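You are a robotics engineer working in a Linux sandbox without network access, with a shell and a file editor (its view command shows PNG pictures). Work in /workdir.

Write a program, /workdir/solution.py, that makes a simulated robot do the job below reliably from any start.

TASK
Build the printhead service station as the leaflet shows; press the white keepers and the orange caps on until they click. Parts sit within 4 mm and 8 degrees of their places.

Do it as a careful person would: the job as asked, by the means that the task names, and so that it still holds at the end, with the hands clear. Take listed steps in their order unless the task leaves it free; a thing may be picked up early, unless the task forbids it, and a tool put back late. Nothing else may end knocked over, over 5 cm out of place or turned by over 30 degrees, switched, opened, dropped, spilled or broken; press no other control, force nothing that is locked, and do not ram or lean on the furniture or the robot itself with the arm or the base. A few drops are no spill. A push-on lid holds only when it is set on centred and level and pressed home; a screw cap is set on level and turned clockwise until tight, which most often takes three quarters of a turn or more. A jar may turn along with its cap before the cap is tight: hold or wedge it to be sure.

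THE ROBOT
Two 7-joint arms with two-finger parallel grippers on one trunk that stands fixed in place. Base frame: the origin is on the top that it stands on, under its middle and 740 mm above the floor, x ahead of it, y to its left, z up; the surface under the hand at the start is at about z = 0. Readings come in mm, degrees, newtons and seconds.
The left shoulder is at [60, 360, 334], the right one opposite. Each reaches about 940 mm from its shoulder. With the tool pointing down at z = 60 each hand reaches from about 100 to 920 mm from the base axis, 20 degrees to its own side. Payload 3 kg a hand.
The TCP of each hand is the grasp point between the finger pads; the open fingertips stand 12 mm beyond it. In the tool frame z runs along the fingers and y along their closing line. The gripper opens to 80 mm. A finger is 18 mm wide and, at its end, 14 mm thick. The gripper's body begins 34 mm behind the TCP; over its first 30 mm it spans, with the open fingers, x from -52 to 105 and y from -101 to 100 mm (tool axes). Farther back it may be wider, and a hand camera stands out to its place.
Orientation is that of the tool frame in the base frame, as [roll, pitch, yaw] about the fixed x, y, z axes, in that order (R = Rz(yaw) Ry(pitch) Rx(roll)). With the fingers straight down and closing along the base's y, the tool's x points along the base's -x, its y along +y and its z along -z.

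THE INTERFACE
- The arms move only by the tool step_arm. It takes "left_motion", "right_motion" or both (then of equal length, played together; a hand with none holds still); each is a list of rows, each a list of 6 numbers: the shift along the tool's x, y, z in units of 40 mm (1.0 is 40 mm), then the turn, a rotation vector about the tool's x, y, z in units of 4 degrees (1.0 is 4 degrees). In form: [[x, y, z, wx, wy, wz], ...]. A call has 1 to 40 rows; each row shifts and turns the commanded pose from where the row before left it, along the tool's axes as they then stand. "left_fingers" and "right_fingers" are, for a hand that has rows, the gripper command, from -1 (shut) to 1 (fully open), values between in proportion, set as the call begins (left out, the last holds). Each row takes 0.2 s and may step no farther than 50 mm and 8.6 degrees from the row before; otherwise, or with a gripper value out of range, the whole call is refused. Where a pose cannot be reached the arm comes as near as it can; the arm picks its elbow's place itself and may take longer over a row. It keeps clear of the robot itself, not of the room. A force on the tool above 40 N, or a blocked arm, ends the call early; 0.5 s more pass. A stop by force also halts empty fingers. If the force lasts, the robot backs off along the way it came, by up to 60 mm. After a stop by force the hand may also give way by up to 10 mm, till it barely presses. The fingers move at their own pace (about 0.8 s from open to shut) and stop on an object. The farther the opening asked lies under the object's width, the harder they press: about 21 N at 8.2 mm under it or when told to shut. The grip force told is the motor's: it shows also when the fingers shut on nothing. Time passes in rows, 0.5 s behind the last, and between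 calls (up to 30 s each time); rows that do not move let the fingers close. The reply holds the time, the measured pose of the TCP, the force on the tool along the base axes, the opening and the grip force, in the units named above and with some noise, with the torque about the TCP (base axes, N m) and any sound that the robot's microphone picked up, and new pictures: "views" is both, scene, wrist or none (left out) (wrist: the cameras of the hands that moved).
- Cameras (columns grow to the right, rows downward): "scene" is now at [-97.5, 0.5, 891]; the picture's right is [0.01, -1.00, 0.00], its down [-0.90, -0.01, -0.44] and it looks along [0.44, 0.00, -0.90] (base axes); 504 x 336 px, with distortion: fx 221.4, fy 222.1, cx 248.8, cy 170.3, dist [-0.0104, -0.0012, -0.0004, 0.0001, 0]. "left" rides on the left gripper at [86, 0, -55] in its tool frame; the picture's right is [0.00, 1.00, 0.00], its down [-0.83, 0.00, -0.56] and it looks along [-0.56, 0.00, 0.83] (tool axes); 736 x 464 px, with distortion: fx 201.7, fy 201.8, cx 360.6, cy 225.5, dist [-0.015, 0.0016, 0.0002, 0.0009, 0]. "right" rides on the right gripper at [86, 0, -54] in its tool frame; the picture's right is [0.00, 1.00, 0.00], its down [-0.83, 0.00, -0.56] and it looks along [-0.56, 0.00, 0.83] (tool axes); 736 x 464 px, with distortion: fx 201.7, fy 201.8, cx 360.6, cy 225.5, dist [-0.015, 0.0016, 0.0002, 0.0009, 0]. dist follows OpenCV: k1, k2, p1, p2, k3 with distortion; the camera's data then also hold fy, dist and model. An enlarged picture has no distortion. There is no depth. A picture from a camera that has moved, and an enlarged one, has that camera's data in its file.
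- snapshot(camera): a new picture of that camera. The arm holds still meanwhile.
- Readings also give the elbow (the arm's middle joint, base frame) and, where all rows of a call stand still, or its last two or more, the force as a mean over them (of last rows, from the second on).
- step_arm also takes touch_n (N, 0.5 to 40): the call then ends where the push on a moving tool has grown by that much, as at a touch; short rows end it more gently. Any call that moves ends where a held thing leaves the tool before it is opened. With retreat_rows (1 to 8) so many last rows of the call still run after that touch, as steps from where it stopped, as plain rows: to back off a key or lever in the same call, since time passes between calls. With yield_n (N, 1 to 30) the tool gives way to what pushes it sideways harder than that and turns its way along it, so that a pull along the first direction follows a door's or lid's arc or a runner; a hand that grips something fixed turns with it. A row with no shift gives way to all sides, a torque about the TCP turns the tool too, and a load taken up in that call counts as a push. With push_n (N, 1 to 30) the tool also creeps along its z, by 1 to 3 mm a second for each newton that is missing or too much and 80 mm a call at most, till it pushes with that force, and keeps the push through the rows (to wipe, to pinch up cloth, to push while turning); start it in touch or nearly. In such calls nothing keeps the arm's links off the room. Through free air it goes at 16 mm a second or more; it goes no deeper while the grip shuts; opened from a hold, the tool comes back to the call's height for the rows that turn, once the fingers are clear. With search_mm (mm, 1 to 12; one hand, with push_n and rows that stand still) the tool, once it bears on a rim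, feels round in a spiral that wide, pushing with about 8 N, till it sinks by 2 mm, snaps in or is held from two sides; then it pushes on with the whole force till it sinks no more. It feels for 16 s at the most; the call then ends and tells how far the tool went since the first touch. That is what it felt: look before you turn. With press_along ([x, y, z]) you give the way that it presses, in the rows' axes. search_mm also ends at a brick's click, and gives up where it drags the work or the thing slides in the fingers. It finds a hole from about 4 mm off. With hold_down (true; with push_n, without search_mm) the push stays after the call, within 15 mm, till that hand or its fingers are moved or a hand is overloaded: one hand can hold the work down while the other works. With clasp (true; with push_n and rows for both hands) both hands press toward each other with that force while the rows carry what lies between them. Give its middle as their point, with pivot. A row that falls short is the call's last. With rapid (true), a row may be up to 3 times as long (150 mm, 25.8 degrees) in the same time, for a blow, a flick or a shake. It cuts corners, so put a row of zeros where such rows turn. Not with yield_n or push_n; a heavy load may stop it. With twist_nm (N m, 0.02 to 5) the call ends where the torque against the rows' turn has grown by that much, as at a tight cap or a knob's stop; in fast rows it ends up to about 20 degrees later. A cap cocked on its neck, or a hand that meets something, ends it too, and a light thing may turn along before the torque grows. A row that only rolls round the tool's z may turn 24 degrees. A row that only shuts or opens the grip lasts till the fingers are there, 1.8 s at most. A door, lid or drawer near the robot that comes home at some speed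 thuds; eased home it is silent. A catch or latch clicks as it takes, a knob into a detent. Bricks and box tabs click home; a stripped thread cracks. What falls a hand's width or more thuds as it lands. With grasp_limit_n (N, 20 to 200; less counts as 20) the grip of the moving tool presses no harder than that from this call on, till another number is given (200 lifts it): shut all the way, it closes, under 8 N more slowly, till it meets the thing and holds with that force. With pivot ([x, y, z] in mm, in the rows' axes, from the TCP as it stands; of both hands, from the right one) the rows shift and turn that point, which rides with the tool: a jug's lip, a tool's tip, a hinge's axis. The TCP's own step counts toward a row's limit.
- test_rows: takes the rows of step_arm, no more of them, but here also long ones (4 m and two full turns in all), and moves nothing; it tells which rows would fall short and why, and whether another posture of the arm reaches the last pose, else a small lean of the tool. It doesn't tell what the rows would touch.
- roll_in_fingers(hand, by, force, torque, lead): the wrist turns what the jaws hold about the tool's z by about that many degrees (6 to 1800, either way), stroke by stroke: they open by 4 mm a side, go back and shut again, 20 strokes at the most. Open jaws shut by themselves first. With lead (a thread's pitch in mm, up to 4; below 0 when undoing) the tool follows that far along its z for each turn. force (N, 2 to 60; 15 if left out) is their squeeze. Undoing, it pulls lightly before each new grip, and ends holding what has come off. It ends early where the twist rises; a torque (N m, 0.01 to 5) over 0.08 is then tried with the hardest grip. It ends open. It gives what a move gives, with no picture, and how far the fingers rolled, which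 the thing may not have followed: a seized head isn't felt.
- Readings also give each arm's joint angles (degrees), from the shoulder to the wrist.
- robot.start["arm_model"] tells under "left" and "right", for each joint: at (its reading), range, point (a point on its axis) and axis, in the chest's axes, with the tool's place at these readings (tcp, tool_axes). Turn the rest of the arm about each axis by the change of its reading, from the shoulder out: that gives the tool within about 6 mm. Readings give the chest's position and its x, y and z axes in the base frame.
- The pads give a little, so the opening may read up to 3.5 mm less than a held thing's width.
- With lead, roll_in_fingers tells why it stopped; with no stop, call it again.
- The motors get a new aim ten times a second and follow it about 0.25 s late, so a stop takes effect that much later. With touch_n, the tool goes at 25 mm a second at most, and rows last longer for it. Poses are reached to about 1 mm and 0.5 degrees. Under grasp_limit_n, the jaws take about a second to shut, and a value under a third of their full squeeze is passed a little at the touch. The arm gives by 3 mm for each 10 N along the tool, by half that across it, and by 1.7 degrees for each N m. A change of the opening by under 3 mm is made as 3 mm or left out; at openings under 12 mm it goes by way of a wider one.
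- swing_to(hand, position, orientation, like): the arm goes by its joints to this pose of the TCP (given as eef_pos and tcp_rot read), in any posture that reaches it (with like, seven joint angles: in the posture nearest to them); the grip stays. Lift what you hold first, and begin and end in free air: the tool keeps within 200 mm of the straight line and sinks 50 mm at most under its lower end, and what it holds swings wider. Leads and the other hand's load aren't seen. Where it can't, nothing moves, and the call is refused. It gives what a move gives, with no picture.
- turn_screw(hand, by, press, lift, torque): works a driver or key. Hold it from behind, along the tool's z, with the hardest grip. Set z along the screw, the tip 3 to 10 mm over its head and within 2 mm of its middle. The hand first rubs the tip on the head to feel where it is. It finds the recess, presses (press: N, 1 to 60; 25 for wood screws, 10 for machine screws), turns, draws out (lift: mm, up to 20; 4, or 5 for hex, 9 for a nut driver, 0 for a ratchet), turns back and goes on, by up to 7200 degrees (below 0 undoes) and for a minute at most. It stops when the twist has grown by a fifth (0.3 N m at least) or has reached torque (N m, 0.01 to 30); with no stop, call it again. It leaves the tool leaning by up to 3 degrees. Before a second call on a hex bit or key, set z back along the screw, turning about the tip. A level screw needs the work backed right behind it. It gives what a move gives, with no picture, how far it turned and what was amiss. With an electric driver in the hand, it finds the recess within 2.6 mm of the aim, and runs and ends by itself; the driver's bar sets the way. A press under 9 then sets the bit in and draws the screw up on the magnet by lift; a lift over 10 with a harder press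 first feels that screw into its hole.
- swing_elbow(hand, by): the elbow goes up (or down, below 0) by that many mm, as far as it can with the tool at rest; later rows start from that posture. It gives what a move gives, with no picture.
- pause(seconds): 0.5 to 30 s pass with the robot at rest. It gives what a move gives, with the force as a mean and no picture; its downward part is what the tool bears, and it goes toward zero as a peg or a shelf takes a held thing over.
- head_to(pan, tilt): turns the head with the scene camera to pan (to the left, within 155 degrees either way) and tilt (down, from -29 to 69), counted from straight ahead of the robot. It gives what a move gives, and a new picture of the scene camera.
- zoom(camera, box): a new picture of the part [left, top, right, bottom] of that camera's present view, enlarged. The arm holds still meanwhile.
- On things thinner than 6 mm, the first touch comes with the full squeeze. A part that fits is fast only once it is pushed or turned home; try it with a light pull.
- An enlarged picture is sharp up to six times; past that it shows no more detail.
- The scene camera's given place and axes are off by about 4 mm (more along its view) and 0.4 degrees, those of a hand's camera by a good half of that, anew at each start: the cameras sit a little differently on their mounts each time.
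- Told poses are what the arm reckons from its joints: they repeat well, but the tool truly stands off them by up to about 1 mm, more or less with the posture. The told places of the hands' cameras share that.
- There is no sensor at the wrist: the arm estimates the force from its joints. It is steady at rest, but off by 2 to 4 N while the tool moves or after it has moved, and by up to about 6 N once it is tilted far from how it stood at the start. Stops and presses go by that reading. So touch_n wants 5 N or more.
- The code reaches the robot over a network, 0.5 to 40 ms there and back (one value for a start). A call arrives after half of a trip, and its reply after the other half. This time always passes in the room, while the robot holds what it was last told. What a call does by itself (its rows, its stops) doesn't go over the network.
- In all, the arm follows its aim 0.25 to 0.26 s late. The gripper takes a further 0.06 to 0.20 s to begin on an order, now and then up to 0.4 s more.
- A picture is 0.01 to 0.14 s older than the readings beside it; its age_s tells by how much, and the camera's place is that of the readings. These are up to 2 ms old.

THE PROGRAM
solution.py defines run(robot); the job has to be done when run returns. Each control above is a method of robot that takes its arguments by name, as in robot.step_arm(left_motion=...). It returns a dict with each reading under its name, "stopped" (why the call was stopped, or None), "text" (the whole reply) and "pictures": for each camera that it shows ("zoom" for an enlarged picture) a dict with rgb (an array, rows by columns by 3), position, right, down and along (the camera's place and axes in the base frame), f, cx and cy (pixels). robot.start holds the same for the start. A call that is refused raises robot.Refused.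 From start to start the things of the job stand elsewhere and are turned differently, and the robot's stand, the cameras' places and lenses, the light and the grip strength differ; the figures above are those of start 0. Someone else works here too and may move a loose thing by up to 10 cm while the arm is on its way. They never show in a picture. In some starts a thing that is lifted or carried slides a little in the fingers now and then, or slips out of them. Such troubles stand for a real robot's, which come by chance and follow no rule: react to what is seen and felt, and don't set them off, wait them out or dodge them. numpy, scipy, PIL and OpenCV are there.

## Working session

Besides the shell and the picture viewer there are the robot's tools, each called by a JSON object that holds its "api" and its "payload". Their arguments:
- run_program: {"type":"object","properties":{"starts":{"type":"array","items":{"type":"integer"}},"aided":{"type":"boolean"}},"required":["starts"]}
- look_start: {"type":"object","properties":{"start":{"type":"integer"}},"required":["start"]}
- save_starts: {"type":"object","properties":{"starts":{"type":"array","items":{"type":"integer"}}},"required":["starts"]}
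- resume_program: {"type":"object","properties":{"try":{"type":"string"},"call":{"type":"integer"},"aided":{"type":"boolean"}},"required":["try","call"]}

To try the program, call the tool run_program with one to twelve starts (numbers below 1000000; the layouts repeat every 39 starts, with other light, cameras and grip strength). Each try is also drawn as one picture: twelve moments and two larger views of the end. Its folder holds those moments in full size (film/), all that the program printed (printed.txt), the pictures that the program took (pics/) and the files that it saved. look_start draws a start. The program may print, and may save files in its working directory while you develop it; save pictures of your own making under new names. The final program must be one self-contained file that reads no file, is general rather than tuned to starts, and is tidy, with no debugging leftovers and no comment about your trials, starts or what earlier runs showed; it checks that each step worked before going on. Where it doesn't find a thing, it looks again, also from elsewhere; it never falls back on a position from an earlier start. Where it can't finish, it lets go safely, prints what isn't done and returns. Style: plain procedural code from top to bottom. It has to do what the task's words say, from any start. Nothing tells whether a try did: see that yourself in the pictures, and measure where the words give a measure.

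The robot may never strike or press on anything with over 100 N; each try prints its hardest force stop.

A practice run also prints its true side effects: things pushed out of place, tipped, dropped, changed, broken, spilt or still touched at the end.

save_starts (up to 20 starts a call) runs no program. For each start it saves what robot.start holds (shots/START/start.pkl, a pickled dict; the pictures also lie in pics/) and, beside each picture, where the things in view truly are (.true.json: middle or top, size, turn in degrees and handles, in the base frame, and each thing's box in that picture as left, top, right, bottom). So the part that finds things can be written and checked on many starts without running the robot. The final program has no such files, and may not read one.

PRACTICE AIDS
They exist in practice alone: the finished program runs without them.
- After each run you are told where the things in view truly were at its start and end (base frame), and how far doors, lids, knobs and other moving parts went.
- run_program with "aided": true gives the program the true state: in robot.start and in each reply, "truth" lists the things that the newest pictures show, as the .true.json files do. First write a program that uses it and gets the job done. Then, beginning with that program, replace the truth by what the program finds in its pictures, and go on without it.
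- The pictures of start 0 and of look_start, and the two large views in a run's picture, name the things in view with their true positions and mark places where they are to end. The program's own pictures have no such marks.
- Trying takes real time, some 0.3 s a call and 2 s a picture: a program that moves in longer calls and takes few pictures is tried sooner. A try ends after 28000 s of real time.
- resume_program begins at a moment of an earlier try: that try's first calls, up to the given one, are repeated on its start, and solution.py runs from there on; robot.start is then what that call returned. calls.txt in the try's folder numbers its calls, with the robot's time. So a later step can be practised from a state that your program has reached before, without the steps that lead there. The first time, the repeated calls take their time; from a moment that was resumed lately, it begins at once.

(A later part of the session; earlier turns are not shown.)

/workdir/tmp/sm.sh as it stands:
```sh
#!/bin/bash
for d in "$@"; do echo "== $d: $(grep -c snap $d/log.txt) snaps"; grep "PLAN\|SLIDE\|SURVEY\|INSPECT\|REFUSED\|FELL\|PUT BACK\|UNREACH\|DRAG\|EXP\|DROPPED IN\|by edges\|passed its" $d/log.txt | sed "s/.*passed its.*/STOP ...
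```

{"api": "run_program", "payload": {"starts": [26,105,106,107,108,109,120,125], "aided": true}}

```text
start 26: the program ran to its end; ended at 920 s after 513 calls; force stops 0; side effects: none; picture: runs/039_start26/film.png
truly, at the start (base frame, mm): station chassis middle [321.0, -61.0, 21.0], turned -85.0 degrees; waste ink pad middle [135.0, 12.0, 14.0], turned 91.0 degrees; spittoon hood middle [328.0, 156.0, 17.0], turned -11.0 degrees; nozzle wiper middle [332.0, 88.0, 16.0], turned -86.0 degrees; nozzle wiper middle [343.0, 280.0, 16.0], turned -42.0 degrees; sled spring middle [425.0, 70.0, 10.0], turned -98.0 degrees; sled spring middle [395.0, -38.0, 10.0], turned 149.0 degrees; cap sled middle [434.0, -189.0, 6.0], turned -110.0 degrees; post keeper middle [352.0, -301.0, 7.0], turned 91.0 degrees; post keeper middle [422.0, -79.0, 7.0], turned -114.0 degrees; nozzle cap middle [278.0, -312.0, 7.0], turned 0.0 degrees; nozzle cap middle [390.0, -380.0, 7.0], turned -158.0 degrees; nozzle cap middle [221.0, 32.0, 7.0], turned -1.0 degrees; nozzle cap middle [205.0, -83.0, 7.0], turned -179.0 degrees; leaflet middle [610.0, -25.0, 133.0], turned -90.0 degrees; pack of surface wipes middle [601.0, 395.0, 27.0], turned -83.0 degrees
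truly, at the end (base frame, mm): station chassis middle [320.0, -61.0, 21.0], turned -84.0 degrees; spittoon hood middle [310.0, 25.0, 23.0], turned -84.0 degrees; nozzle wiper middle [332.0, -23.0, 22.0], turned -84.0 degrees; nozzle wiper middle [300.0, -27.0, 22.0], turned -84.0 degrees; sled spring middle [319.0, -61.0, 16.0], turned -92.0 degrees; sled spring middle [329.0, -155.0, 16.0], turned 87.0 degrees; cap sled middle [325.0, -108.0, 32.0], turned -84.0 degrees; post keeper middle [330.0, -156.0, 39.0], turned -166.0 degrees; post keeper middle [320.0, -61.0, 39.0], turned -109.0 degrees; nozzle cap middle [324.0, -99.0, 41.0], turned 97.0 degrees; nozzle cap middle [328.0, -137.0, 41.0], turned 96.0 degrees; nozzle cap middle [326.0, -118.0, 41.0], turned 96.0 degrees; pack of surface wipes middle [601.0, 395.0, 27.0], turned -83.0 degrees; mug middle [601.0, 785.0, 48.0], turned -125.0 degrees

start 105: the program ran to its end; ended at 655 s after 393 calls; force stops 0; side effects: none; picture: runs/039_start105/film.png
truly, at the start (base frame, mm): station chassis middle [354.0, 207.0, 21.0], turned -67.0 degrees; spittoon hood middle [455.0, 453.0, 17.0], turned -144.0 degrees; nozzle wiper middle [295.0, 463.0, 16.0], turned 20.0 degrees; nozzle wiper middle [229.0, 364.0, 16.0], turned -151.0 degrees; sled spring middle [364.0, 419.0, 10.0], turned -20.0 degrees; sled spring middle [458.0, 47.0, 10.0], turned -8.0 degrees; cap sled middle [192.0, 85.0, 6.0], turned 78.0 degrees; post keeper middle [193.0, -9.0, 7.0], turned 69.0 degrees; post keeper middle [257.0, 57.0, 7.0], turned 138.0 degrees; nozzle cap middle [381.0, 370.0, 7.0], turned -77.0 degrees; nozzle cap middle [215.0, -53.0, 7.0], turned 142.0 degrees; nozzle cap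 middle [335.0, -170.0, 7.0], turned 21.0 degrees; nozzle cap middle [397.0, -191.0, 7.0], turned -94.0 degrees; leaflet middle [608.0, 143.0, 133.0], turned -90.0 degrees; pack of surface wipes middle [601.0, 595.0, 27.0], turned -83.0 degrees
truly, at the end (base frame, mm): station chassis middle [355.0, 208.0, 21.0], turned -67.0 degrees; waste ink pad middle [322.0, 287.0, 20.0], turned 113.0 degrees; spittoon hood middle [322.0, 287.0, 23.0], turned -67.0 degrees; nozzle wiper middle [356.0, 247.0, 22.0], turned 113.0 degrees; nozzle wiper middle [327.0, 234.0, 22.0], turned 113.0 degrees; sled spring middle [393.0, 120.0, 16.0], turned -111.0 degrees; sled spring middle [356.0, 208.0, 16.0], turned 15.0 degrees; cap sled middle [374.0, 164.0, 32.0], turned -67.0 degrees; post keeper middle [393.0, 119.0, 39.0], turned -20.0 degrees; post keeper middle [355.0, 208.0, 39.0], turned -176.0 degrees; nozzle cap middle [378.0, 155.0, 41.0], turned -67.0 degrees; nozzle cap middle [370.0, 172.0, 41.0], turned 113.0 degrees; nozzle cap middle [363.0, 190.0, 41.0], turned -67.0 degrees; nozzle cap middle [385.0, 137.0, 41.0], turned -67.0 degrees; pack of surface wipes middle [601.0, 595.0, 27.0], turned -83.0 degrees; sticky notes middle [601.0, -665.0, 5.0], turned -102.0 degrees

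start 106: the program ran to its end; ended at 724 s after 437 calls; force stops 0; side effects: none; picture: runs/039_start106/film.png
truly, at the start (base frame, mm): station chassis middle [239.0, -19.0, 21.0], turned 12.0 degrees; waste ink pad middle [161.0, 223.0, 14.0], turned 34.0 degrees; spittoon hood middle [248.0, 380.0, 17.0], turned 37.0 degrees; nozzle wiper middle [148.0, 68.0, 16.0], turned 106.0 degrees; nozzle wiper middle [452.0, 53.0, 16.0], turned 13.0 degrees; sled spring middle [387.0, -1.0, 10.0], turned -26.0 degrees; sled spring middle [384.0, 136.0, 10.0], turned 53.0 degrees; cap sled middle [227.0, -381.0, 6.0], turned 153.0 degrees; post keeper middle [414.0, -357.0, 7.0], turned -18.0 degrees; nozzle cap middle [457.0, -97.0, 7.0], turned -55.0 degrees; nozzle cap middle [305.0, -156.0, 7.0], turned -68.0 degrees; nozzle cap middle [390.0, -81.0, 7.0], turned -173.0 degrees; nozzle cap middle [533.0, -221.0, 7.0], turned 29.0 degrees; leaflet middle [600.0, 61.0, 133.0], turned -87.0 degrees; pack of surface wipes middle [601.0, 445.0, 27.0], turned -83.0 degrees
truly, at the end (base frame, mm): station chassis middle [236.0, -19.0, 21.0], turned 12.0 degrees; waste ink pad middle [152.0, -37.0, 20.0], turned 12.0 degrees; spittoon hood middle [151.0, -37.0, 23.0], turned 12.0 degrees; nozzle wiper middle [204.0, -42.0, 22.0], turned 12.0 degrees; nozzle wiper middle [197.0, -11.0, 22.0], turned 12.0 degrees; sled spring middle [329.0, 0.0, 16.0], turned -17.0 degrees; sled spring middle [236.0, -19.0, 16.0], turned 20.0 degrees; cap sled middle [282.0, -9.0, 32.0], turned -168.0 degrees; post keeper middle [330.0, 1.0, 39.0], turned -99.0 degrees; nozzle cap middle [273.0, -11.0, 41.0], turned -168.0 degrees; nozzle cap middle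 [292.0, -7.0, 41.0], turned 12.0 degrees; nozzle cap middle [310.0, -3.0, 41.0], turned 12.0 degrees; nozzle cap middle [254.0, -15.0, 41.0], turned -168.0 degrees; pack of surface wipes middle [601.0, 445.0, 27.0], turned -83.0 degrees

start 107: the program ran to its end; ended at 769 s after 476 calls; force stops 0; side effects: none; picture: runs/039_start107/film.png
truly, at the start (base frame, mm): station chassis middle [240.0, -101.0, 21.0], turned 152.0 degrees; waste ink pad middle [339.0, 169.0, 14.0], turned -132.0 degrees; spittoon hood middle [124.0, 58.0, 17.0], turned -13.0 degrees; nozzle wiper middle [280.0, 106.0, 16.0], turned -125.0 degrees; nozzle wiper middle [264.0, 246.0, 16.0], turned 32.0 degrees; sled spring middle [397.0, -249.0, 10.0], turned 7.0 degrees; sled spring middle [416.0, 185.0, 10.0], turned 175.0 degrees; cap sled middle [419.0, 12.0, 6.0], turned 94.0 degrees; post keeper middle [339.0, -219.0, 7.0], turned 102.0 degrees; post keeper middle [458.0, -304.0, 7.0], turned 37.0 degrees; nozzle cap middle [306.0, -378.0, 7.0], turned 70.0 degrees; nozzle cap middle [292.0, -254.0, 7.0], turned -78.0 degrees; nozzle cap middle [441.0, -101.0, 7.0], turned 180.0 degrees; nozzle cap middle [236.0, -326.0, 7.0], turned 94.0 degrees; pack of surface wipes middle [601.0, 345.0, 27.0], turned -83.0 degrees; leaflet middle [596.0, -60.0, 133.0], turned -91.0 degrees
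truly, at the end (base frame, mm): station chassis middle [240.0, -100.0, 21.0], turned 152.0 degrees; waste ink pad middle [315.0, -141.0, 20.0], turned 152.0 degrees; spittoon hood middle [316.0, -142.0, 23.0], turned -28.0 degrees; nozzle wiper middle [264.0, -131.0, 22.0], turned 151.0 degrees; nozzle wiper middle [279.0, -103.0, 22.0], turned -28.0 degrees; sled spring middle [156.0, -55.0, 16.0], turned -136.0 degrees; sled spring middle [240.0, -101.0, 16.0], turned 124.0 degrees; cap sled middle [198.0, -77.0, 32.0], turned 152.0 degrees; post keeper middle [240.0, -100.0, 39.0], turned 141.0 degrees; post keeper middle [155.0, -54.0, 39.0], turned -59.0 degrees; nozzle cap middle [189.0, -73.0, 41.0], turned -28.0 degrees; nozzle cap middle [206.0, -82.0, 41.0], turned -28.0 degrees; nozzle cap middle [223.0, -91.0, 41.0], turned -28.0 degrees; nozzle cap middle [173.0, -64.0, 41.0], turned -29.0 degrees; pack of surface wipes middle [601.0, 345.0, 27.0], turned -83.0 degrees; mug middle [601.0, 735.0, 48.0], turned -125.0 degrees

start 108: the program ran to its end; ended at 714 s after 439 calls; force stops 0; side effects: none; picture: runs/039_start108/film.png
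truly, at the start (base frame, mm): station chassis middle [318.0, 75.0, 21.0], turned -92.0 degrees; waste ink pad middle [293.0, 296.0, 14.0], turned 29.0 degrees; spittoon hood middle [215.0, 335.0, 17.0], turned 5.0 degrees; nozzle wiper middle [388.0, 43.0, 16.0], turned 170.0 degrees; nozzle wiper middle [209.0, 460.0, 16.0], turned -135.0 degrees; sled spring middle [173.0, 21.0, 10.0], turned 145.0 degrees; sled spring middle [181.0, 59.0, 10.0], turned 117.0 degrees; cap sled middle [339.0, -133.0, 6.0], turned -116.0 degrees; post keeper middle [237.0, 128.0, 7.0], turned 130.0 degrees; nozzle cap middle [273.0, -279.0, 7.0], turned 173.0 degrees; nozzle cap middle [417.0, -98.0, 7.0], turned 108.0 degrees; nozzle cap middle [265.0, -130.0, 7.0], turned -168.0 degrees; leaflet middle [604.0, 97.0, 133.0], turned -91.0 degrees; pack of surface wipes middle [601.0, 545.0, 27.0], turned -83.0 degrees
truly, at the end (base frame, mm): station chassis middle [324.0, 76.0, 21.0], turned -90.0 degrees; waste ink pad middle [324.0, 161.0, 20.0], turned 90.0 degrees; spittoon hood middle [324.0, 162.0, 23.0], turned 90.0 degrees; nozzle wiper middle [340.0, 111.0, 22.0], turned 90.0 degrees; nozzle wiper middle [308.0, 112.0, 22.0], turned 90.0 degrees; sled spring middle [323.0, 77.0, 16.0], turned 51.0 degrees; cap sled middle [324.0, 28.0, 32.0], turned -90.0 degrees; post keeper middle [323.0, -20.0, 39.0], turned -25.0 degrees; post keeper middle [324.0, 76.0, 39.0], turned 34.0 degrees; nozzle cap middle [324.0, -1.0, 41.0], turned -91.0 degrees; nozzle cap middle [324.0, 37.0, 41.0], turned 90.0 degrees; nozzle cap middle [324.0, 56.0, 41.0], turned -90.0 degrees; nozzle cap middle [324.0, 18.0, 41.0], turned 90.0 degrees; pack of surface wipes middle [601.0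, 545.0, 27.0], turned -83.0 degrees; sticky notes middle [601.0, -715.0, 5.0], turned -102.0 degrees

start 109: the program ran to its end; ended at 754 s after 447 calls; force stops 0; side effects: none; picture: runs/039_start109/film.png
truly, at the start (base frame, mm): station chassis middle [145.0, -123.0, 21.0], turned -87.0 degrees; waste ink pad middle [329.0, 54.0, 14.0], turned 56.0 degrees; spittoon hood middle [464.0, 282.0, 17.0], turned 21.0 degrees; nozzle wiper middle [188.0, 265.0, 16.0], turned 155.0 degrees; nozzle wiper middle [358.0, 156.0, 16.0], turned 112.0 degrees; sled spring middle [357.0, 110.0, 10.0], turned -78.0 degrees; sled spring middle [226.0, -23.0, 10.0], turned 145.0 degrees; cap sled middle [397.0, -104.0, 6.0], turned 12.0 degrees; post keeper middle [307.0, -93.0, 7.0], turned 118.0 degrees; post keeper middle [376.0, -277.0, 7.0], turned 88.0 degrees; nozzle cap middle [218.0, -340.0, 7.0], turned -60.0 degrees; nozzle cap middle [428.0, -17.0, 7.0], turned -140.0 degrees; nozzle cap middle [247.0, -200.0, 7.0], turned 172.0 degrees; nozzle cap middle [227.0, -270.0, 7.0], turned -45.0 degrees; leaflet middle [610.0, -55.0, 133.0], turned -91.0 degrees
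truly, at the end (base frame, mm): station chassis middle [145.0, -123.0, 21.0], turned -87.0 degrees; waste ink pad middle [140.0, -37.0, 20.0], turned -87.0 degrees; spittoon hood middle [140.0, -37.0, 23.0], turned -87.0 degrees; nozzle wiper middle [159.0, -86.0, 22.0], turned 93.0 degrees; sled spring middle [146.0, -124.0, 16.0], turned -52.0 degrees; cap sled middle [148.0, -171.0, 32.0], turned 93.0 degrees; post keeper middle [145.0, -123.0, 39.0], turned 76.0 degrees; post keeper middle [151.0, -219.0, 39.0], turned 92.0 degrees; nozzle cap middle [150.0, -199.0, 41.0], turned -87.0 degrees; nozzle cap middle [148.0, -161.0, 41.0], turned -87.0 degrees; nozzle cap middle [149.0, -180.0, 41.0], turned -87.0 degrees; pack of surface wipes middle [601.0, 395.0, 27.0], turned -83.0 degrees; mug middle [601.0, 785.0, 48.0], turned -125.0 degrees

start 120: the program ran to its end; ended at 937 s after 521 calls; force stops 0; side effects: none; picture: runs/039_start120/film.png
truly, at the start (base frame, mm): station chassis middle [241.0, -59.0, 21.0], turned 178.0 degrees; waste ink pad middle [373.0, 62.0, 14.0], turned -83.0 degrees; spittoon hood middle [298.0, 254.0, 17.0], turned 160.0 degrees; nozzle wiper middle [414.0, 383.0, 16.0], turned -75.0 degrees; nozzle wiper middle [341.0, 165.0, 16.0], turned -85.0 degrees; sled spring middle [451.0, 163.0, 10.0], turned 82.0 degrees; cap sled middle [153.0, -202.0, 6.0], turned 152.0 degrees; post keeper middle [232.0, 57.0, 7.0], turned 75.0 degrees; post keeper middle [193.0, -130.0, 7.0], turned -155.0 degrees; nozzle cap middle [255.0, -193.0, 7.0], turned -133.0 degrees; nozzle cap middle [216.0, 113.0, 7.0], turned -8.0 degrees; nozzle cap middle [282.0, -376.0, 7.0], turned -56.0 degrees; nozzle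 cap middle [461.0, -43.0, 7.0], turned -34.0 degrees; leaflet middle [610.0, 25.0, 133.0], turned -90.0 degrees; pack of surface wipes middle [601.0, 445.0, 27.0], turned -83.0 degrees
truly, at the end (base frame, mm): station chassis middle [244.0, -59.0, 21.0], turned 178.0 degrees; waste ink pad middle [330.0, -62.0, 20.0], turned -2.0 degrees; spittoon hood middle [330.0, -61.0, 23.0], turned 178.0 degrees; nozzle wiper middle [279.0, -76.0, 22.0], turned 178.0 degrees; nozzle wiper middle [280.0, -44.0, 22.0], turned -2.0 degrees; sled spring middle [245.0, -59.0, 16.0], turned 76.0 degrees; cap sled middle [196.0, -57.0, 32.0], turned 178.0 degrees; post keeper middle [148.0, -56.0, 39.0], turned -16.0 degrees; post keeper middle [244.0, -59.0, 39.0], turned -67.0 degrees; nozzle cap middle [206.0, -57.0, 41.0], turned 177.0 degrees; nozzle cap middle [187.0, -57.0, 41.0], turned -2.0 degrees; nozzle cap middle [225.0, -58.0, 41.0], turned -2.0 degrees; nozzle cap middle [168.0, -56.0, 41.0], turned -2.0 degrees; pack of surface wipes middle [601.0, 445.0, 27.0], turned -83.0 degrees

start 125: the program ran to its end; ended at 683 s after 419 calls; force stops 0; side effects: none; picture: runs/039_start125/film.png
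truly, at the start (base frame, mm): station chassis middle [259.0, 121.0, 21.0], turned 44.0 degrees; waste ink pad middle [228.0, 354.0, 14.0], turned 68.0 degrees; spittoon hood middle [383.0, 294.0, 17.0], turned -91.0 degrees; nozzle wiper middle [445.0, 197.0, 16.0], turned -157.0 degrees; nozzle wiper middle [431.0, 151.0, 16.0], turned -156.0 degrees; sled spring middle [222.0, 287.0, 10.0], turned -30.0 degrees; sled spring middle [261.0, -20.0, 10.0], turned -148.0 degrees; cap sled middle [436.0, -43.0, 6.0], turned -113.0 degrees; post keeper middle [229.0, -187.0, 7.0], turned -46.0 degrees; post keeper middle [187.0, -236.0, 7.0], turned -114.0 degrees; nozzle cap middle [303.0, -96.0, 7.0], turned -35.0 degrees; nozzle cap middle [297.0, -275.0, 7.0], turned 25.0 degrees; nozzle cap middle [386.0, -223.0, 7.0], turned -22.0 degrees; nozzle cap middle [224.0, -58.0, 7.0], turned 83.0 degrees; leaflet middle [599.0, -11.0, 133.0], turned -93.0 degrees; pack of surface wipes middle [601.0, 495.0, 27.0], turned -83.0 degrees
truly, at the end (base frame, mm): station chassis middle [257.0, 120.0, 21.0], turned 44.0 degrees; waste ink pad middle [195.0, 60.0, 20.0], turned 44.0 degrees; spittoon hood middle [195.0, 60.0, 23.0], turned -136.0 degrees; nozzle wiper middle [220.0, 106.0, 22.0], turned -136.0 degrees; nozzle wiper middle [243.0, 83.0, 22.0], turned -136.0 degrees; cap sled middle [291.0, 153.0, 32.0], turned -136.0 degrees; post keeper middle [326.0, 187.0, 39.0], turned -2.0 degrees; post keeper middle [257.0, 120.0, 39.0], turned -160.0 degrees; nozzle cap middle [298.0, 160.0, 41.0], turned 44.0 degrees; nozzle cap middle [312.0, 173.0, 41.0], turned -136.0 degrees; nozzle cap middle [284.0, 147.0, 41.0], turned 44.0 degrees; nozzle cap middle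 [271.0, 133.0, 41.0], turned -135.0 degrees; pack of surface wipes middle [601.0, 495.0, 27.0], turned -83.0 degrees; sticky notes middle [601.0, -765.0, 5.0], turned -102.0 degrees
```

```bash
cd /workdir; N=120 tmp/sm.sh runs/039_start*; grep -n -B12 -A8 "took.* [0-9]\.[0-9]*$" runs/039_start26/log.txt | head -60 | cut -c1-220
```

```text
== runs/039_start105: 6 snaps
SURVEY;pad L -1 52;REF;REF;REF;REF;hood L -1 65;spring R -1 12;spring L -1 12;wiper R -1 24;wiper R -1 12;sled R -1 36;keeper R -1 14;keeper R -1 14;Icap 30;cap R 0 28;cap R -1 28;Icap 30;cap R 0 28;cap R -1 28;Icap 30;cap L 0 28;cap R -1 28;Icap 30;cap R 0 28;cap R -1 28;
== runs/039_start106: 6 snaps
SURVEY;pad L -1 36;hood L -1 65;spring L -1 12;spring L -1 12;wiper R -1 12;wiper R 0 24;wiper R -1 12;sled R -1 36;keeper R -1 14;keeper L -1 14;Icap 30;cap L 0 28;Icap 110;Icap 30;cap L 0 28;cap L -1 28;Icap 30;cap L 0 28;cap L -1 28;Icap 30;cap L 1 28;cap L 0 28;cap L -1 28;Icap 30;cap L 0 28;cap L -1 28;
== runs/039_start107: 6 snaps
SURVEY;pad L -1 36;hood L -1 65;Ihood 110;Ihood 30;hood R 0 62;hood L -1 65;hood L -1 65;spring L -1 12;spring L -1 12;wiper R -1 24;wiper R -1 12;sled L -1 36;keeper L -1 14;keeper L -1 14;Icap 30;cap L 1 28;cap L 0 28;cap L -1 28;Icap 30;cap L 1 28;cap L 0 28;cap L -1 28;Icap 30;cap R 0 28;cap L -1 28;Icap 30;cap L 1 18;cap L 0 28;cap L -1 28;
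== runs/039_start108: 6 snaps
SURVEY;pad R -1 52;hood R -1 65;spring R -1 12;spring R -1 12;wiper L -1 24;wiper R -1 12;sled L -1 36;keeper R -1 14;keeper R -1 14;Icap 30;cap L 1 28;cap L 0 28;cap L -1 28;Icap 30;cap L 1 28;cap R 0 28;cap R -1 28;Icap 30;cap R 0 28;cap R -1 28;Icap 30;cap L 0 28;cap L -1 28;
== runs/039_start109: 6 snaps
SURVEY;pad L -1 36;hood L -1 49;spring L -1 12;spring L -1 12;wiper R -1 24;wiper L -1 12;sled L -1 36;Isled 110;Isled 30;sled L -1 36;keeper L -1 14;keeper L -1 14;Icap 30;cap L 1 18;cap L 0 28;cap L -1 28;Icap 30;cap L 0 28;cap L -1 28;Icap 30;cap L 1 18;cap L 0 28;cap L -1 28;Icap 30;cap L 1 28;cap L 0 28;cap L -1 28;
== runs/039_start120: 6 snaps
SURVEY;pad L -1 52;hood R -1 49;spring L -1 12;spring L -1 12;Ispring 110;Ispring 30;spring R -1 12;wiper R -1 24;wiper L -1 12;sled L 0 51;sled L -1 36;keeper L -1 14;FELL;Ikeeper 110;keeper L -1 14;Ikeeper 30;keeper L -1 14;Icap 30;cap L 1 28;cap L 0 28;cap L -1 28;Icap 30;cap L 1 28;cap L 0 28;FELL;Icap 110;Icap 30;cap L 0 28;cap L -1 28;Icap 30;cap R 1 28;cap R 0 28;cap R -1 28;Icap 30;cap R 0 28;cap R -1 28;
== runs/039_start125: 6 snaps
SURVEY;pad R -1 36;hood R -1 65;Ihood 110;Ihood 30;hood R -1 65;spring R -1 12;spring R -1 12;wiper R -1 24;wiper R -1 12;sled R -1 36;keeper L -1 14;keeper L -1 14;Icap 30;cap L 0 28;cap R -1 28;Icap 30;cap L 0 28;cap R -1 28;Icap 30;cap R 0 28;cap R -1 28;Icap 30;cap L 1 28;cap L 0 28;cap R -1 28;
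== runs/039_start26: 6 snaps
SURVEY;pad L -1 36;hood R -1 49;spring R -1 12;spring L -1 12;wiper R -1 24;wiper R -1 12;sled L -1 36;  by edges [ 0.81 -1.31  0.   ;Isled 110;Isled 30;sled L -1 36;keeper L -1 14;FELL;Ikeeper 110;keeper L -1 14;Ikeeper 30;keeper L 1 14;  by edges [ 0.16  0.    0.   ;keeper L 0 14;keeper L -1 14;Icap 30;cap L 1 28;cap L 0 28;cap R 0 28;cap R -1 28;Icap 30;cap R 0 28;cap R -1 28;Icap 30;cap L 1 28;cap L 0 28;cap L -1 28;Icap 30;cap L 1 28;cap L 0 28;cap L -1 28;
```

```bash
cd /workdir; cat > solution.py <<'E'
def run(robot):
    print(robot.start["text"][:1500])
    robot.snapshot(camera="right"); robot.snapshot(camera="left")
E
```

```text
(no output)
```

{"api": "resume_program", "payload": {"try": "runs/038_start26", "call": 53, "aided": true}}

```text
start 26: the program ran to its end; ended at 90 s after 2 calls; force stops 1, the hardest at 40 N; side effects: ss hood is still touched; picture: runs/040_start26/film.png
truly, at the start (base frame, mm): station chassis middle [321.0, -61.0, 21.0], turned -85.0 degrees; waste ink pad middle [135.0, 12.0, 14.0], turned 91.0 degrees; spittoon hood middle [328.0, 156.0, 17.0], turned -11.0 degrees; nozzle wiper middle [332.0, 88.0, 16.0], turned -86.0 degrees; nozzle wiper middle [343.0, 280.0, 16.0], turned -42.0 degrees; sled spring middle [425.0, 70.0, 10.0], turned -98.0 degrees; sled spring middle [395.0, -38.0, 10.0], turned 149.0 degrees; cap sled middle [434.0, -189.0, 6.0], turned -110.0 degrees; post keeper middle [352.0, -301.0, 7.0], turned 91.0 degrees; post keeper middle [422.0, -79.0, 7.0], turned -114.0 degrees; nozzle cap middle [278.0, -312.0, 7.0], turned 0.0 degrees; nozzle cap middle [390.0, -380.0, 7.0], turned -158.0 degrees; nozzle cap middle [221.0, 32.0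, 7.0], turned -1.0 degrees; nozzle cap middle [205.0, -83.0, 7.0], turned -179.0 degrees; leaflet middle [610.0, -25.0, 133.0], turned -90.0 degrees; pack of surface wipes middle [601.0, 395.0, 27.0], turned -83.0 degrees
truly, at the end (base frame, mm): station chassis middle [321.0, -61.0, 21.0], turned -85.0 degrees; waste ink pad middle [314.0, 25.0, 20.0], turned 95.0 degrees; spittoon hood middle [328.0, 156.0, 17.0], turned -11.0 degrees; nozzle wiper middle [332.0, 88.0, 16.0], turned -86.0 degrees; nozzle wiper middle [343.0, 280.0, 16.0], turned -42.0 degrees; sled spring middle [425.0, 70.0, 10.0], turned -98.0 degrees; nozzle cap middle [221.0, 32.0, 7.0], turned -1.0 degrees; leaflet middle [610.0, -25.0, 133.0], turned -90.0 degrees; pack of surface wipes middle [601.0, 395.0, 27.0], turned -83.0 degrees; mug middle [601.0, 785.0, 48.0], turned -125.0 degrees
time_s: 90.0
left_eef_pos: [429.6, 519.9, 330.1]
left_tcp_rot: [-179.9, -0.1, -160.0]
left_force: [0.4, -1.4, 0.0]
left_mean force: [0.26, -1.41, -0.01]
left_moment: [0.07, 0.01, 0.08]
left_width: 40.5
left_finger_force: 0.0
left_joint angles: [-18.9, -25.2, -4.2, 144.7, -2.0, 60.5, -1.7]
left_elbow: [1.0, 346.2, 654.9]
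right_eef_pos: [328.0, 156.2, 28.9]
right_tcp_rot: [179.9, 0.1, -101.2]
right_force: [-0.2, 2.4, -2.0]
right_mean force: [-0.12, 2.41, -1.9]
right_moment: [-0.21, 0.2, 0.37]
right_width: 48.3
right_finger_force: 42.3
right_joint angles: [58.1, 35.5, 4.1, 118.4, -5.2, 26.2, -12.7]
right_elbow: [187.0, -144.0, 544.1]
right joints allow a turn about the tool's z of: [170.0, -230.0]
chest position: [-0.0, 0.2, 334.0]
chest axes: [[1.0, 0.0, 0.0], [0.0, 1.0, 0.0], [0.0, 0.0, 1.0]]
stops so far: 1, the hardest at 40 N
```

```bash
cd /workdir && sed -n 22,47p runs/038_start26/calls.txt | tr '\n' ';'; grep -n "" runs/039_start26/log.txt | sed -n '/PLAN pad/,/PLAN hood/p' | cut -c1-230
```

```text
22 22.4 s zoom;23 50.5 s swing_to;24 51.6 s swing_to;25 53.1 s step_arm;26 53.1 s zoom;27 54.5 s test_rows;28 55.4 s step_arm;29 57.5 s step_arm;30 58.4 s step_arm;31 59.9 s step_arm;32 62.2 s swing_to;33 65.0 s swing_to;34 65.0 s zoom;35 65.3 s test_rows;36 66.5 s step_arm;37 66.5 s zoom;38 66.9 s test_rows;39 67.6 s step_arm;40 70.3 s step_arm;41 72.0 s step_arm;42 73.5 s step_arm;43 73.5 s zoom;44 77.0 s swing_to;45 79.1 s swing_to;46 81.1 s swing_to;47 83.2 s swing_to;53:    PLAN pad ('left', -1, 36)
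54:  178   55.3 swing l  [234.6, -85.3, 175.5] F [1.0, -0.3, 0.3] w 79.9 [ 15  15  64 135 -55  59 -16]
55:  181   57.2 swing l  [183.7, 10.7, 108.6] F [0.2, -0.3, 0.3] w 79.9 [-28  52  85 155 -75  54 -60]
56:  183   58.2 swing l  [133.6, 10.8, 93.0] F [1.6, -1.7, 0.5] w 79.9 [-20  50  82 156 -78  51 -50]
57:  184   59.5 step_ l {'left_fingers': 0.1499999999999999} [133.5, 10.8, 93.1] F [1.5, -1.8, 0.2] w 45.9 
58:    view 13
59:      seen pad [134.41  11.71  14.  ] [-0. -0.  1.] 1.74 0.83 | [(1.74, 0.83), (0.87, 0.4), (0.82, 0.4), (0.82, 0.39), (0.82, 0.36)]
60:  192   61.7 step_ l  [134.3, 11.4, 68.5] F [1.5, -1.0, -0.3] w 45.9 
61:  193   63.8 step_ l {'touch_n': 7} [134.3, 11.5, 28.6] F [1.1, -1.8, 0.2] w 45.9 
62:  195   65.1 step_ l {'left_fingers': -1.0} [134.5, 11.8, 30.0] F [0.3, -1.2, 4.4] w 25.5 
63:    took [ 0.09  0.09  1.5   0.3  -0.1  -0.19] 36.0 25.5
64:  198   66.6 step_ l  [134.3, 12.0, 94.0] F [1.1, -1.7, 0.6] w 25.5 
65:  202   68.8 swing l  [358.4, -70.0, 161.7] F [-1.1, -1.9, 0.8] w 25.5 [-20  38  78 134 -74  50 -68]
66:  207   71.0 swing l  [350.6, -141.9, 313.5] F [-0.5, -1.2, -1.9] w 25.2 [  24   -2   38  131  -35   31 -111]
67:  210   72.8 swing l  [312.1, 23.8, 99.2] F [0.6, -2.2, 0.2] w 25.2 [  52    7    1  152    0   21 -122]
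68:    view 14
69:    grip [ 1.17  0.01  1.54  0.09 -1.79 -0.06] 0.46 [ 0.16 -0.01  8.49  0.06  4.42 -0.09] 0.42
70:    station [ 1.    1.21 -0.02 -0.   -0.   -0.13] 0.71
71:  217   74.3 step_ l  [311.3, 24.7, 58.8] F [-0.2, -2.1, 0.7] w 25.2 
72:    view 15
73:    grip [-0.42 -0.03  0.29  0.06 -0.18 -0.13] 0.53 [-2.77 -0.05  1.65  0.01 -1.31 -0.16] 0.58
74:    station [-0.07  0.2  -0.07 -0.   -0.    0.09] 0.68
75:  221   75.6 step_ l  [311.3, 24.7, 58.2] F [-0.1, -2.1, 1.0] w 25.2 
76:  223   77.2 step_ l {'touch_n': 7} [312.1, 24.2, 52.4] F [1.3, -2.0, 2.7] w 25.2  stopped in row 6 (left hand): the force on the tool changed by as much as was asked; the commanded pose now lies on the row's line, as far along
77:    down [ 0.86 -0.6  14.81 -0.17  0.16  0.27]
78:  227   80.0 step_ l {'push_n': 8, 'press_along': [-0.033155178388526274, -0.005233085181975771, 0.9994365157254882]} [311.1, 25.1, 47.1] F [0.8, -1.6, 1.2] w 25.2 
79:    down [-0.14  0.3   9.51 -0.08  0.27  0.17]
80:  232   82.7 step_ l {'push_n': 8, 'press_along': [-0.033155178388526274, -0.005233085181975771, 0.9994365157254882]} [311.7, 23.4, 40.3] F [1.0, -0.4, 7.7] w 25.2 
81:    down [ 0.46 -1.4   2.71 -0.23 -0.34  0.06]
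82:  235   85.2 step_ l {'left_fingers': 0.0} [311.3, 23.3, 40.5] F [1.2, -0.2, 0.5] w 40.5 
83:  237   86.8 step_ l  [310.8, 24.8, 103.1] F [0.2, -1.8, -1.0] w 40.5 
84:    view 16
85:    seated [-2.65 -0.43  0.35  0.05  0.09  0.74] 0.85
86:    PLAN hood ('right', -1, 49)
```

```bash
cd /workdir; echo; for f in runs/03[3-9]*/log.txt; do grep -H -A14 "PLAN pad" $f | grep -m1 "took" | sed "s|^runs/||; s|/log.txt-||" ; done | awk '{print $1, $(NF-1), $NF}' | tr '\n' ';'; echo; grep -l "passed its" runs/0[23]*/log.txt | tr '\n' ' '
```

```text
034_start1 36.0 26.4;034_start10 36.0 26.4;034_start12 52.0 38.9;034_start14 36.0 26.9;034_start15 52.0 39.5;034_start22 52.0 37.2;034_start3 52.0 40.2;034_start9 52.0 38.1;035_start16 52.0 40.3;035_start18 36.0 26.4;035_start20 52.0 40.3;035_start23 36.0 26.0;035_start25 52.0 38.1;035_start48 52.0 40.3;035_start59 52.0 39.9;035_start63 52.0 37.2;036_start16 52.0 40.3;036_start20 52.0 40.3;036_start41 52.0 40.0;036_start44 36.0 25.3;036_start46 36.0 25.9;036_start47 36.0 25.8;037_start47 36.0 25.8;037_start78 52.0 37.8;037_start79 52.0 40.5;037_start81 52.0 38.1;037_start82 52.0 37.7;037_start84 36.0 25.8;037_start86 36.0 25.8;037_start89 52.0 39.7;039_start105 52.0 40.3;039_start106 36.0 26.9;039_start107 36.0 25.5;039_start108 52.0 38.6;039_start109 36.0 26.8;039_start120 52.0 38.5;039_start125 36.0 27.0;039_start26 36.0 25.5;
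runs/020_start11/log.txt runs/020_start22/log.txt runs/026_start21/log.txt runs/034_start3/log.txt runs/034_start9/log.txt runs/035_start25/log.txt 
```

{"api": "resume_program", "payload": {"try": "runs/038_start26", "call": 30, "aided": true}}

```text
start 26: the program ran to its end; ended at 58 s after 2 calls; force stops 1, the hardest at 40 N; side effects: ss pad is still touched; picture: runs/041_start26/film.png
truly, at the start (base frame, mm): station chassis middle [321.0, -61.0, 21.0], turned -85.0 degrees; waste ink pad middle [135.0, 12.0, 14.0], turned 91.0 degrees; spittoon hood middle [328.0, 156.0, 17.0], turned -11.0 degrees; nozzle wiper middle [332.0, 88.0, 16.0], turned -86.0 degrees; nozzle wiper middle [343.0, 280.0, 16.0], turned -42.0 degrees; sled spring middle [425.0, 70.0, 10.0], turned -98.0 degrees; sled spring middle [395.0, -38.0, 10.0], turned 149.0 degrees; cap sled middle [434.0, -189.0, 6.0], turned -110.0 degrees; post keeper middle [352.0, -301.0, 7.0], turned 91.0 degrees; post keeper middle [422.0, -79.0, 7.0], turned -114.0 degrees; nozzle cap middle [278.0, -312.0, 7.0], turned 0.0 degrees; nozzle cap middle [390.0, -380.0, 7.0], turned -158.0 degrees; nozzle cap middle [221.0, 32.0, 7.0], turned -1.0 degrees; nozzle cap middle [205.0, -83.0, 7.0], turned -179.0 degrees; leaflet middle [610.0, -25.0, 133.0], turned -90.0 degrees; pack of surface wipes middle [601.0, 395.0, 27.0], turned -83.0 degrees
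truly, at the end (base frame, mm): station chassis middle [321.0, -61.0, 21.0], turned -85.0 degrees; waste ink pad middle [135.0, 12.0, 14.0], turned 91.0 degrees; nozzle wiper middle [343.0, 280.0, 16.0], turned -42.0 degrees; sled spring middle [395.0, -38.0, 10.0], turned 149.0 degrees; cap sled middle [434.0, -189.0, 6.0], turned -110.0 degrees; post keeper middle [352.0, -301.0, 7.0], turned 91.0 degrees; post keeper middle [422.0, -79.0, 7.0], turned -114.0 degrees; nozzle cap middle [278.0, -312.0, 7.0], turned 0.0 degrees; nozzle cap middle [390.0, -380.0, 7.0], turned -158.0 degrees; nozzle cap middle [221.0, 32.0, 7.0], turned -1.0 degrees; nozzle cap middle [205.0, -83.0, 7.0], turned -179.0 degrees
time_s: 58.4
left_eef_pos: [134.5, 12.2, 29.8]
left_tcp_rot: [180.0, -0.2, 0.8]
left_force: [0.8, -0.6, 3.3]
left_mean force: [1.13, 0.86, 2.61]
left_moment: [0.2, -0.06, -0.07]
left_width: 25.5
left_finger_force: 41.9
left_joint angles: [-2.3, 42.1, 61.6, 152.9, -84.9, 36.5, -43.9]
left_elbow: [304.0, 297.2, 541.9]
right_eef_pos: [430.0, -520.3, 329.9]
right_tcp_rot: [-179.9, 0.1, 160.0]
right_force: [-1.9, 3.7, -2.0]
right_mean force: [-1.91, 3.55, -2.04]
right_moment: [-0.28, 0.03, 0.25]
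right_width: 79.9
right_finger_force: 0.1
right_joint angles: [-19.3, -25.2, -3.8, 144.8, -2.0, 60.3, -1.8]
right_elbow: [1.0, -345.0, 655.1]
left joints allow a turn about the tool's z of: [160.0, -80.0]
chest position: [-0.0, 0.2, 334.0]
chest axes: [[1.0, 0.0, 0.0], [0.0, 1.0, 0.0], [0.0, 0.0, 1.0]]
stops so far: 1, the hardest at 40 N
stopped in row 2 (left hand): the force on the tool passed its limit at 40 N (the readings are from after the stop); the commanded pose is now the measured one
```

```bash
cd /workdir && grep -n "" runs/039_start26/log.txt | sed -n '/PLAN sled/,/INSPECT sled 30/p' | cut -c1-250 | head -40; grep -n -B6 -A3 "by edges" runs/039_start26/log.txt | tail -12 | cut -c1-200; cat tmp/showv.py
```

```text
226:    PLAN sled ('left', -1, 36)
227:  521  245.8 swing r  [486.3, -258.6, 214.5] F [-1.5, 1.7, -0.3] w 16.0 [ 14  -8   0 147  -2  41 -67]
228:  524  248.0 swing r  [430.0, -520.2, 330.1] F [-0.5, 2.6, 1.0] w 16.0 [-19 -25  -4 145  -2  60  -1]
229:  527  250.9 swing l  [469.1, 50.6, 289.4] F [1.6, -1.1, 1.6] w 16.7 [ 14  -1  21 126   7  59 -21]
230:  530  253.5 swing l  [434.9, -187.8, 79.6] F [-0.1, -0.6, -0.3] w 16.7 [ 54  39   2 100  -2  40 -52]
231:  532  255.0 step_ l {'left_fingers': 0.1499999999999999} [434.9, -187.8, 79.5] F [0.0, -0.6, -0.4] w 46.6 
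232:    view 37
233:      seen sled [ 458.41 -305.61    5.5 ] [-0.  0.  1.] 0.33 0.51 | [(0.21, 0.49), (0.2, 0.4), (0.2, 0.49), (0.2, 0.49), (0.14, 0.4)]
234:      by edges [ 0.81 -1.31  0.    0.    0.   -1.3 ] 0.11
235:    INSPECT sled 110
236:  550  263.8 swing l  [435.3, -148.6, 123.9] F [-0.4, -1.1, 0.1] w 46.6 [ 51  30   3 109  -2  41 -35]
237:  552  265.4 step_ l {'left_fingers': 1.0} [435.1, -148.2, 124.1] F [0.0, -0.4, 0.1] w 79.9 
238:    view 38
239:      seen sled [ 462.59 -284.52    5.5 ] [-0.  0.  1.] 1.38 0.75 | [(1.22, 0.74)]
240:    INSPECT sled 30
244:    PLAN sled ('left', -1, 36)
245:  578  277.2 swing l  [463.3, -285.1, 79.2] F [1.6, -2.1, 0.6] w 79.9 [ 57  57   2  68  -2  55 -32]
246:  580  278.7 step_ l {'left_fingers': 0.1499999999999999} [462.7, -284.4, 79.2] F [1.9, -2.8, 0.7] w 45.9 
247:    view 40
248:      seen sled [ 463.21 -285.07    5.5 ] [-0.  0.  1.] 1.58 0.77 | [(1.58, 0.77), (0.94, 0.47), (0.42, 0.43), (0.36, 0.34)]
249:  587  281.5 step_ l  [463.5, -284.8, 53.8] F [-0.4, -1.0, 0.9] w 45.9 
250:  590  283.6 step_ l {'touch_n': 7} [463.8, -285.1, 13.6] F [1.7, -1.7, -0.2] w 45.9 
251:  592  285.1 step_ l {'left_fingers': -1.0} [463.7, -285.1, 13.7] F [1.7, -1.7, -0.4] w 34.7 
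252:    took [ 0.49 -0.03  0.    0.    0.1  -0.16] 36.0 34.7
253:  594  286.6 step_ l  [463.5, -285.3, 78.8] F [-0.3, -1.8, -0.9] w 34.7 
254:  599  289.3 swing l  [323.9, -107.3, 104.8] F [1.0, -0.5, -0.2] w 34.7 [ 57  20   3 130  -2  30 -22]
255:    view 41
256:    grip [-0.1   0.01  2.67 -0.    0.1   0.01] 0.77 [-0.21  0.01  2.77 -0.    0.05  0.01] 0.77
257:    station [-0.18 -0.97 -0.    0.    0.   -0.06] 0.73
258:  604  291.2 step_ l  [323.1, -107.9, 65.6] F [0.9, 0.4, 0.7] w 34.7 
259:    view 42
260:    grip [-0.05  0.01  0.07  0.01 -0.04 -0.04] 0.78 [-0.04  0.01  0.07  0.01 -0.04 -0.04] 0.78
261:    station [ 0.   -0.11  0.    0.   -0.   -0.01] 0.67
262:  609  292.8 step_ l  [323.1, -107.9, 65.8] F [1.0, 0.4, 0.7] w 34.7 
263:  615  295.9 step_ l {'touch_n': 7} [323.5, -108.5, 42.3] F [0.7, -0.7, -0.1] w 34.7  stopped in row 12 (left hand): the force on the tool changed by as much as was asked; the commanded pose now lies on the row's line, as far along as t
264:    down [ 0.39 -0.2   0.06 -0.03 -0.1   0.17]
265:  617  297.2 step_ l {'left_fingers': 0.0} [323.5, -108.5, 42.3] F [0.9, -0.7, -0.5] w 39.8 
266:  618  298.9 step_ l  [323.1, -108.2, 108.0] F [0.7, 0.3, 0.7] w 39.8 
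267:    view 43
268:    seated [ 0.17 -0.22  0.24  0.01  0.35 -0.  ] 0.77
237-  552  265.4 step_ l {'left_fingers': 1.0} [435.1, -148.2, 124.1] F [0.0, -0.4, 0.1] w 79.9 
--
336-      seen keeper [ 369.3  -270.38    7.  ] [ 0.  0. -1.] 1.05 0.72 | [(0.58, 0.55), (0.22, 0.56), (0.09, 0.43)]
337-    PLAN keeper ('left', 1, 14)
338-  867  415.3 swing l  [413.5, -270.2, 82.0] F [1.7, -1.0, 0.4] w 79.6 [  41   68   26   53    2   81 -125]
339-  868  417.0 step_ l {'left_fingers': -0.4} [413.4, -270.3, 82.3] F [1.7, -0.9, 0.6] w 24.1 
340-    view 56
341-      seen keeper [ 369.45 -270.38    7.  ] [-0.  0. -1.] 0.71 0.78 | [(0.71, 0.78), (0.39, 0.54), (0.34, 0.68), (0.34, 0.55)]
342:      by edges [ 0.16  0.    0.    0.   -0.    0.  ] 0.78
343-  876  419.5 step_ l  [398.2, -270.0, 57.3] F [2.2, -1.7, 5.3] w 24.1 
344-  878  422.0 step_ l {'touch_n': 7} [373.2, -270.2, 17.0] F [3.0, -1.5, 3.0] w 24.1 
345-  881  423.4 step_ l {'left_fingers': -1.0} [373.3, -270.2, 17.1] F [2.9, -1.5, 3.8] w 12.6 
import pickle,sys,cv2,numpy as np
# showv.py out cols scale run n...
out,cols,scale,run=sys.argv[1],int(sys.argv[2]),float(sys.argv[3]),sys.argv[4]
ims=[]
for n in sys.argv[5:]:
    d=pickle.load(open(f'{run}/v{int(n):03d}.pkl','rb')); im=cv2.imdecode(d['png'],1)[...,::-1].copy()
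    im=cv2.resize(im,None,fx=scale,fy=scale,interpolation=cv2.INTER_AREA); cv2.putText(im,n,(4,16),0,0.6,(0,0,255),2); ims.append(im)
H=max(i.shape[0] for i in ims);W=max(i.shape[1] for i in ims)
ims=[np.pad(i,((0,H-i.shape[0]),(0,W-i.shape[1]),(0,0))) for i in ims]
while len(ims)%cols: ims.append(ims[0]*0)
cv2.imwrite(out,np.vstack([np.hstack(ims[i:i+cols]) for i in range(0,len(ims),cols)]))
```

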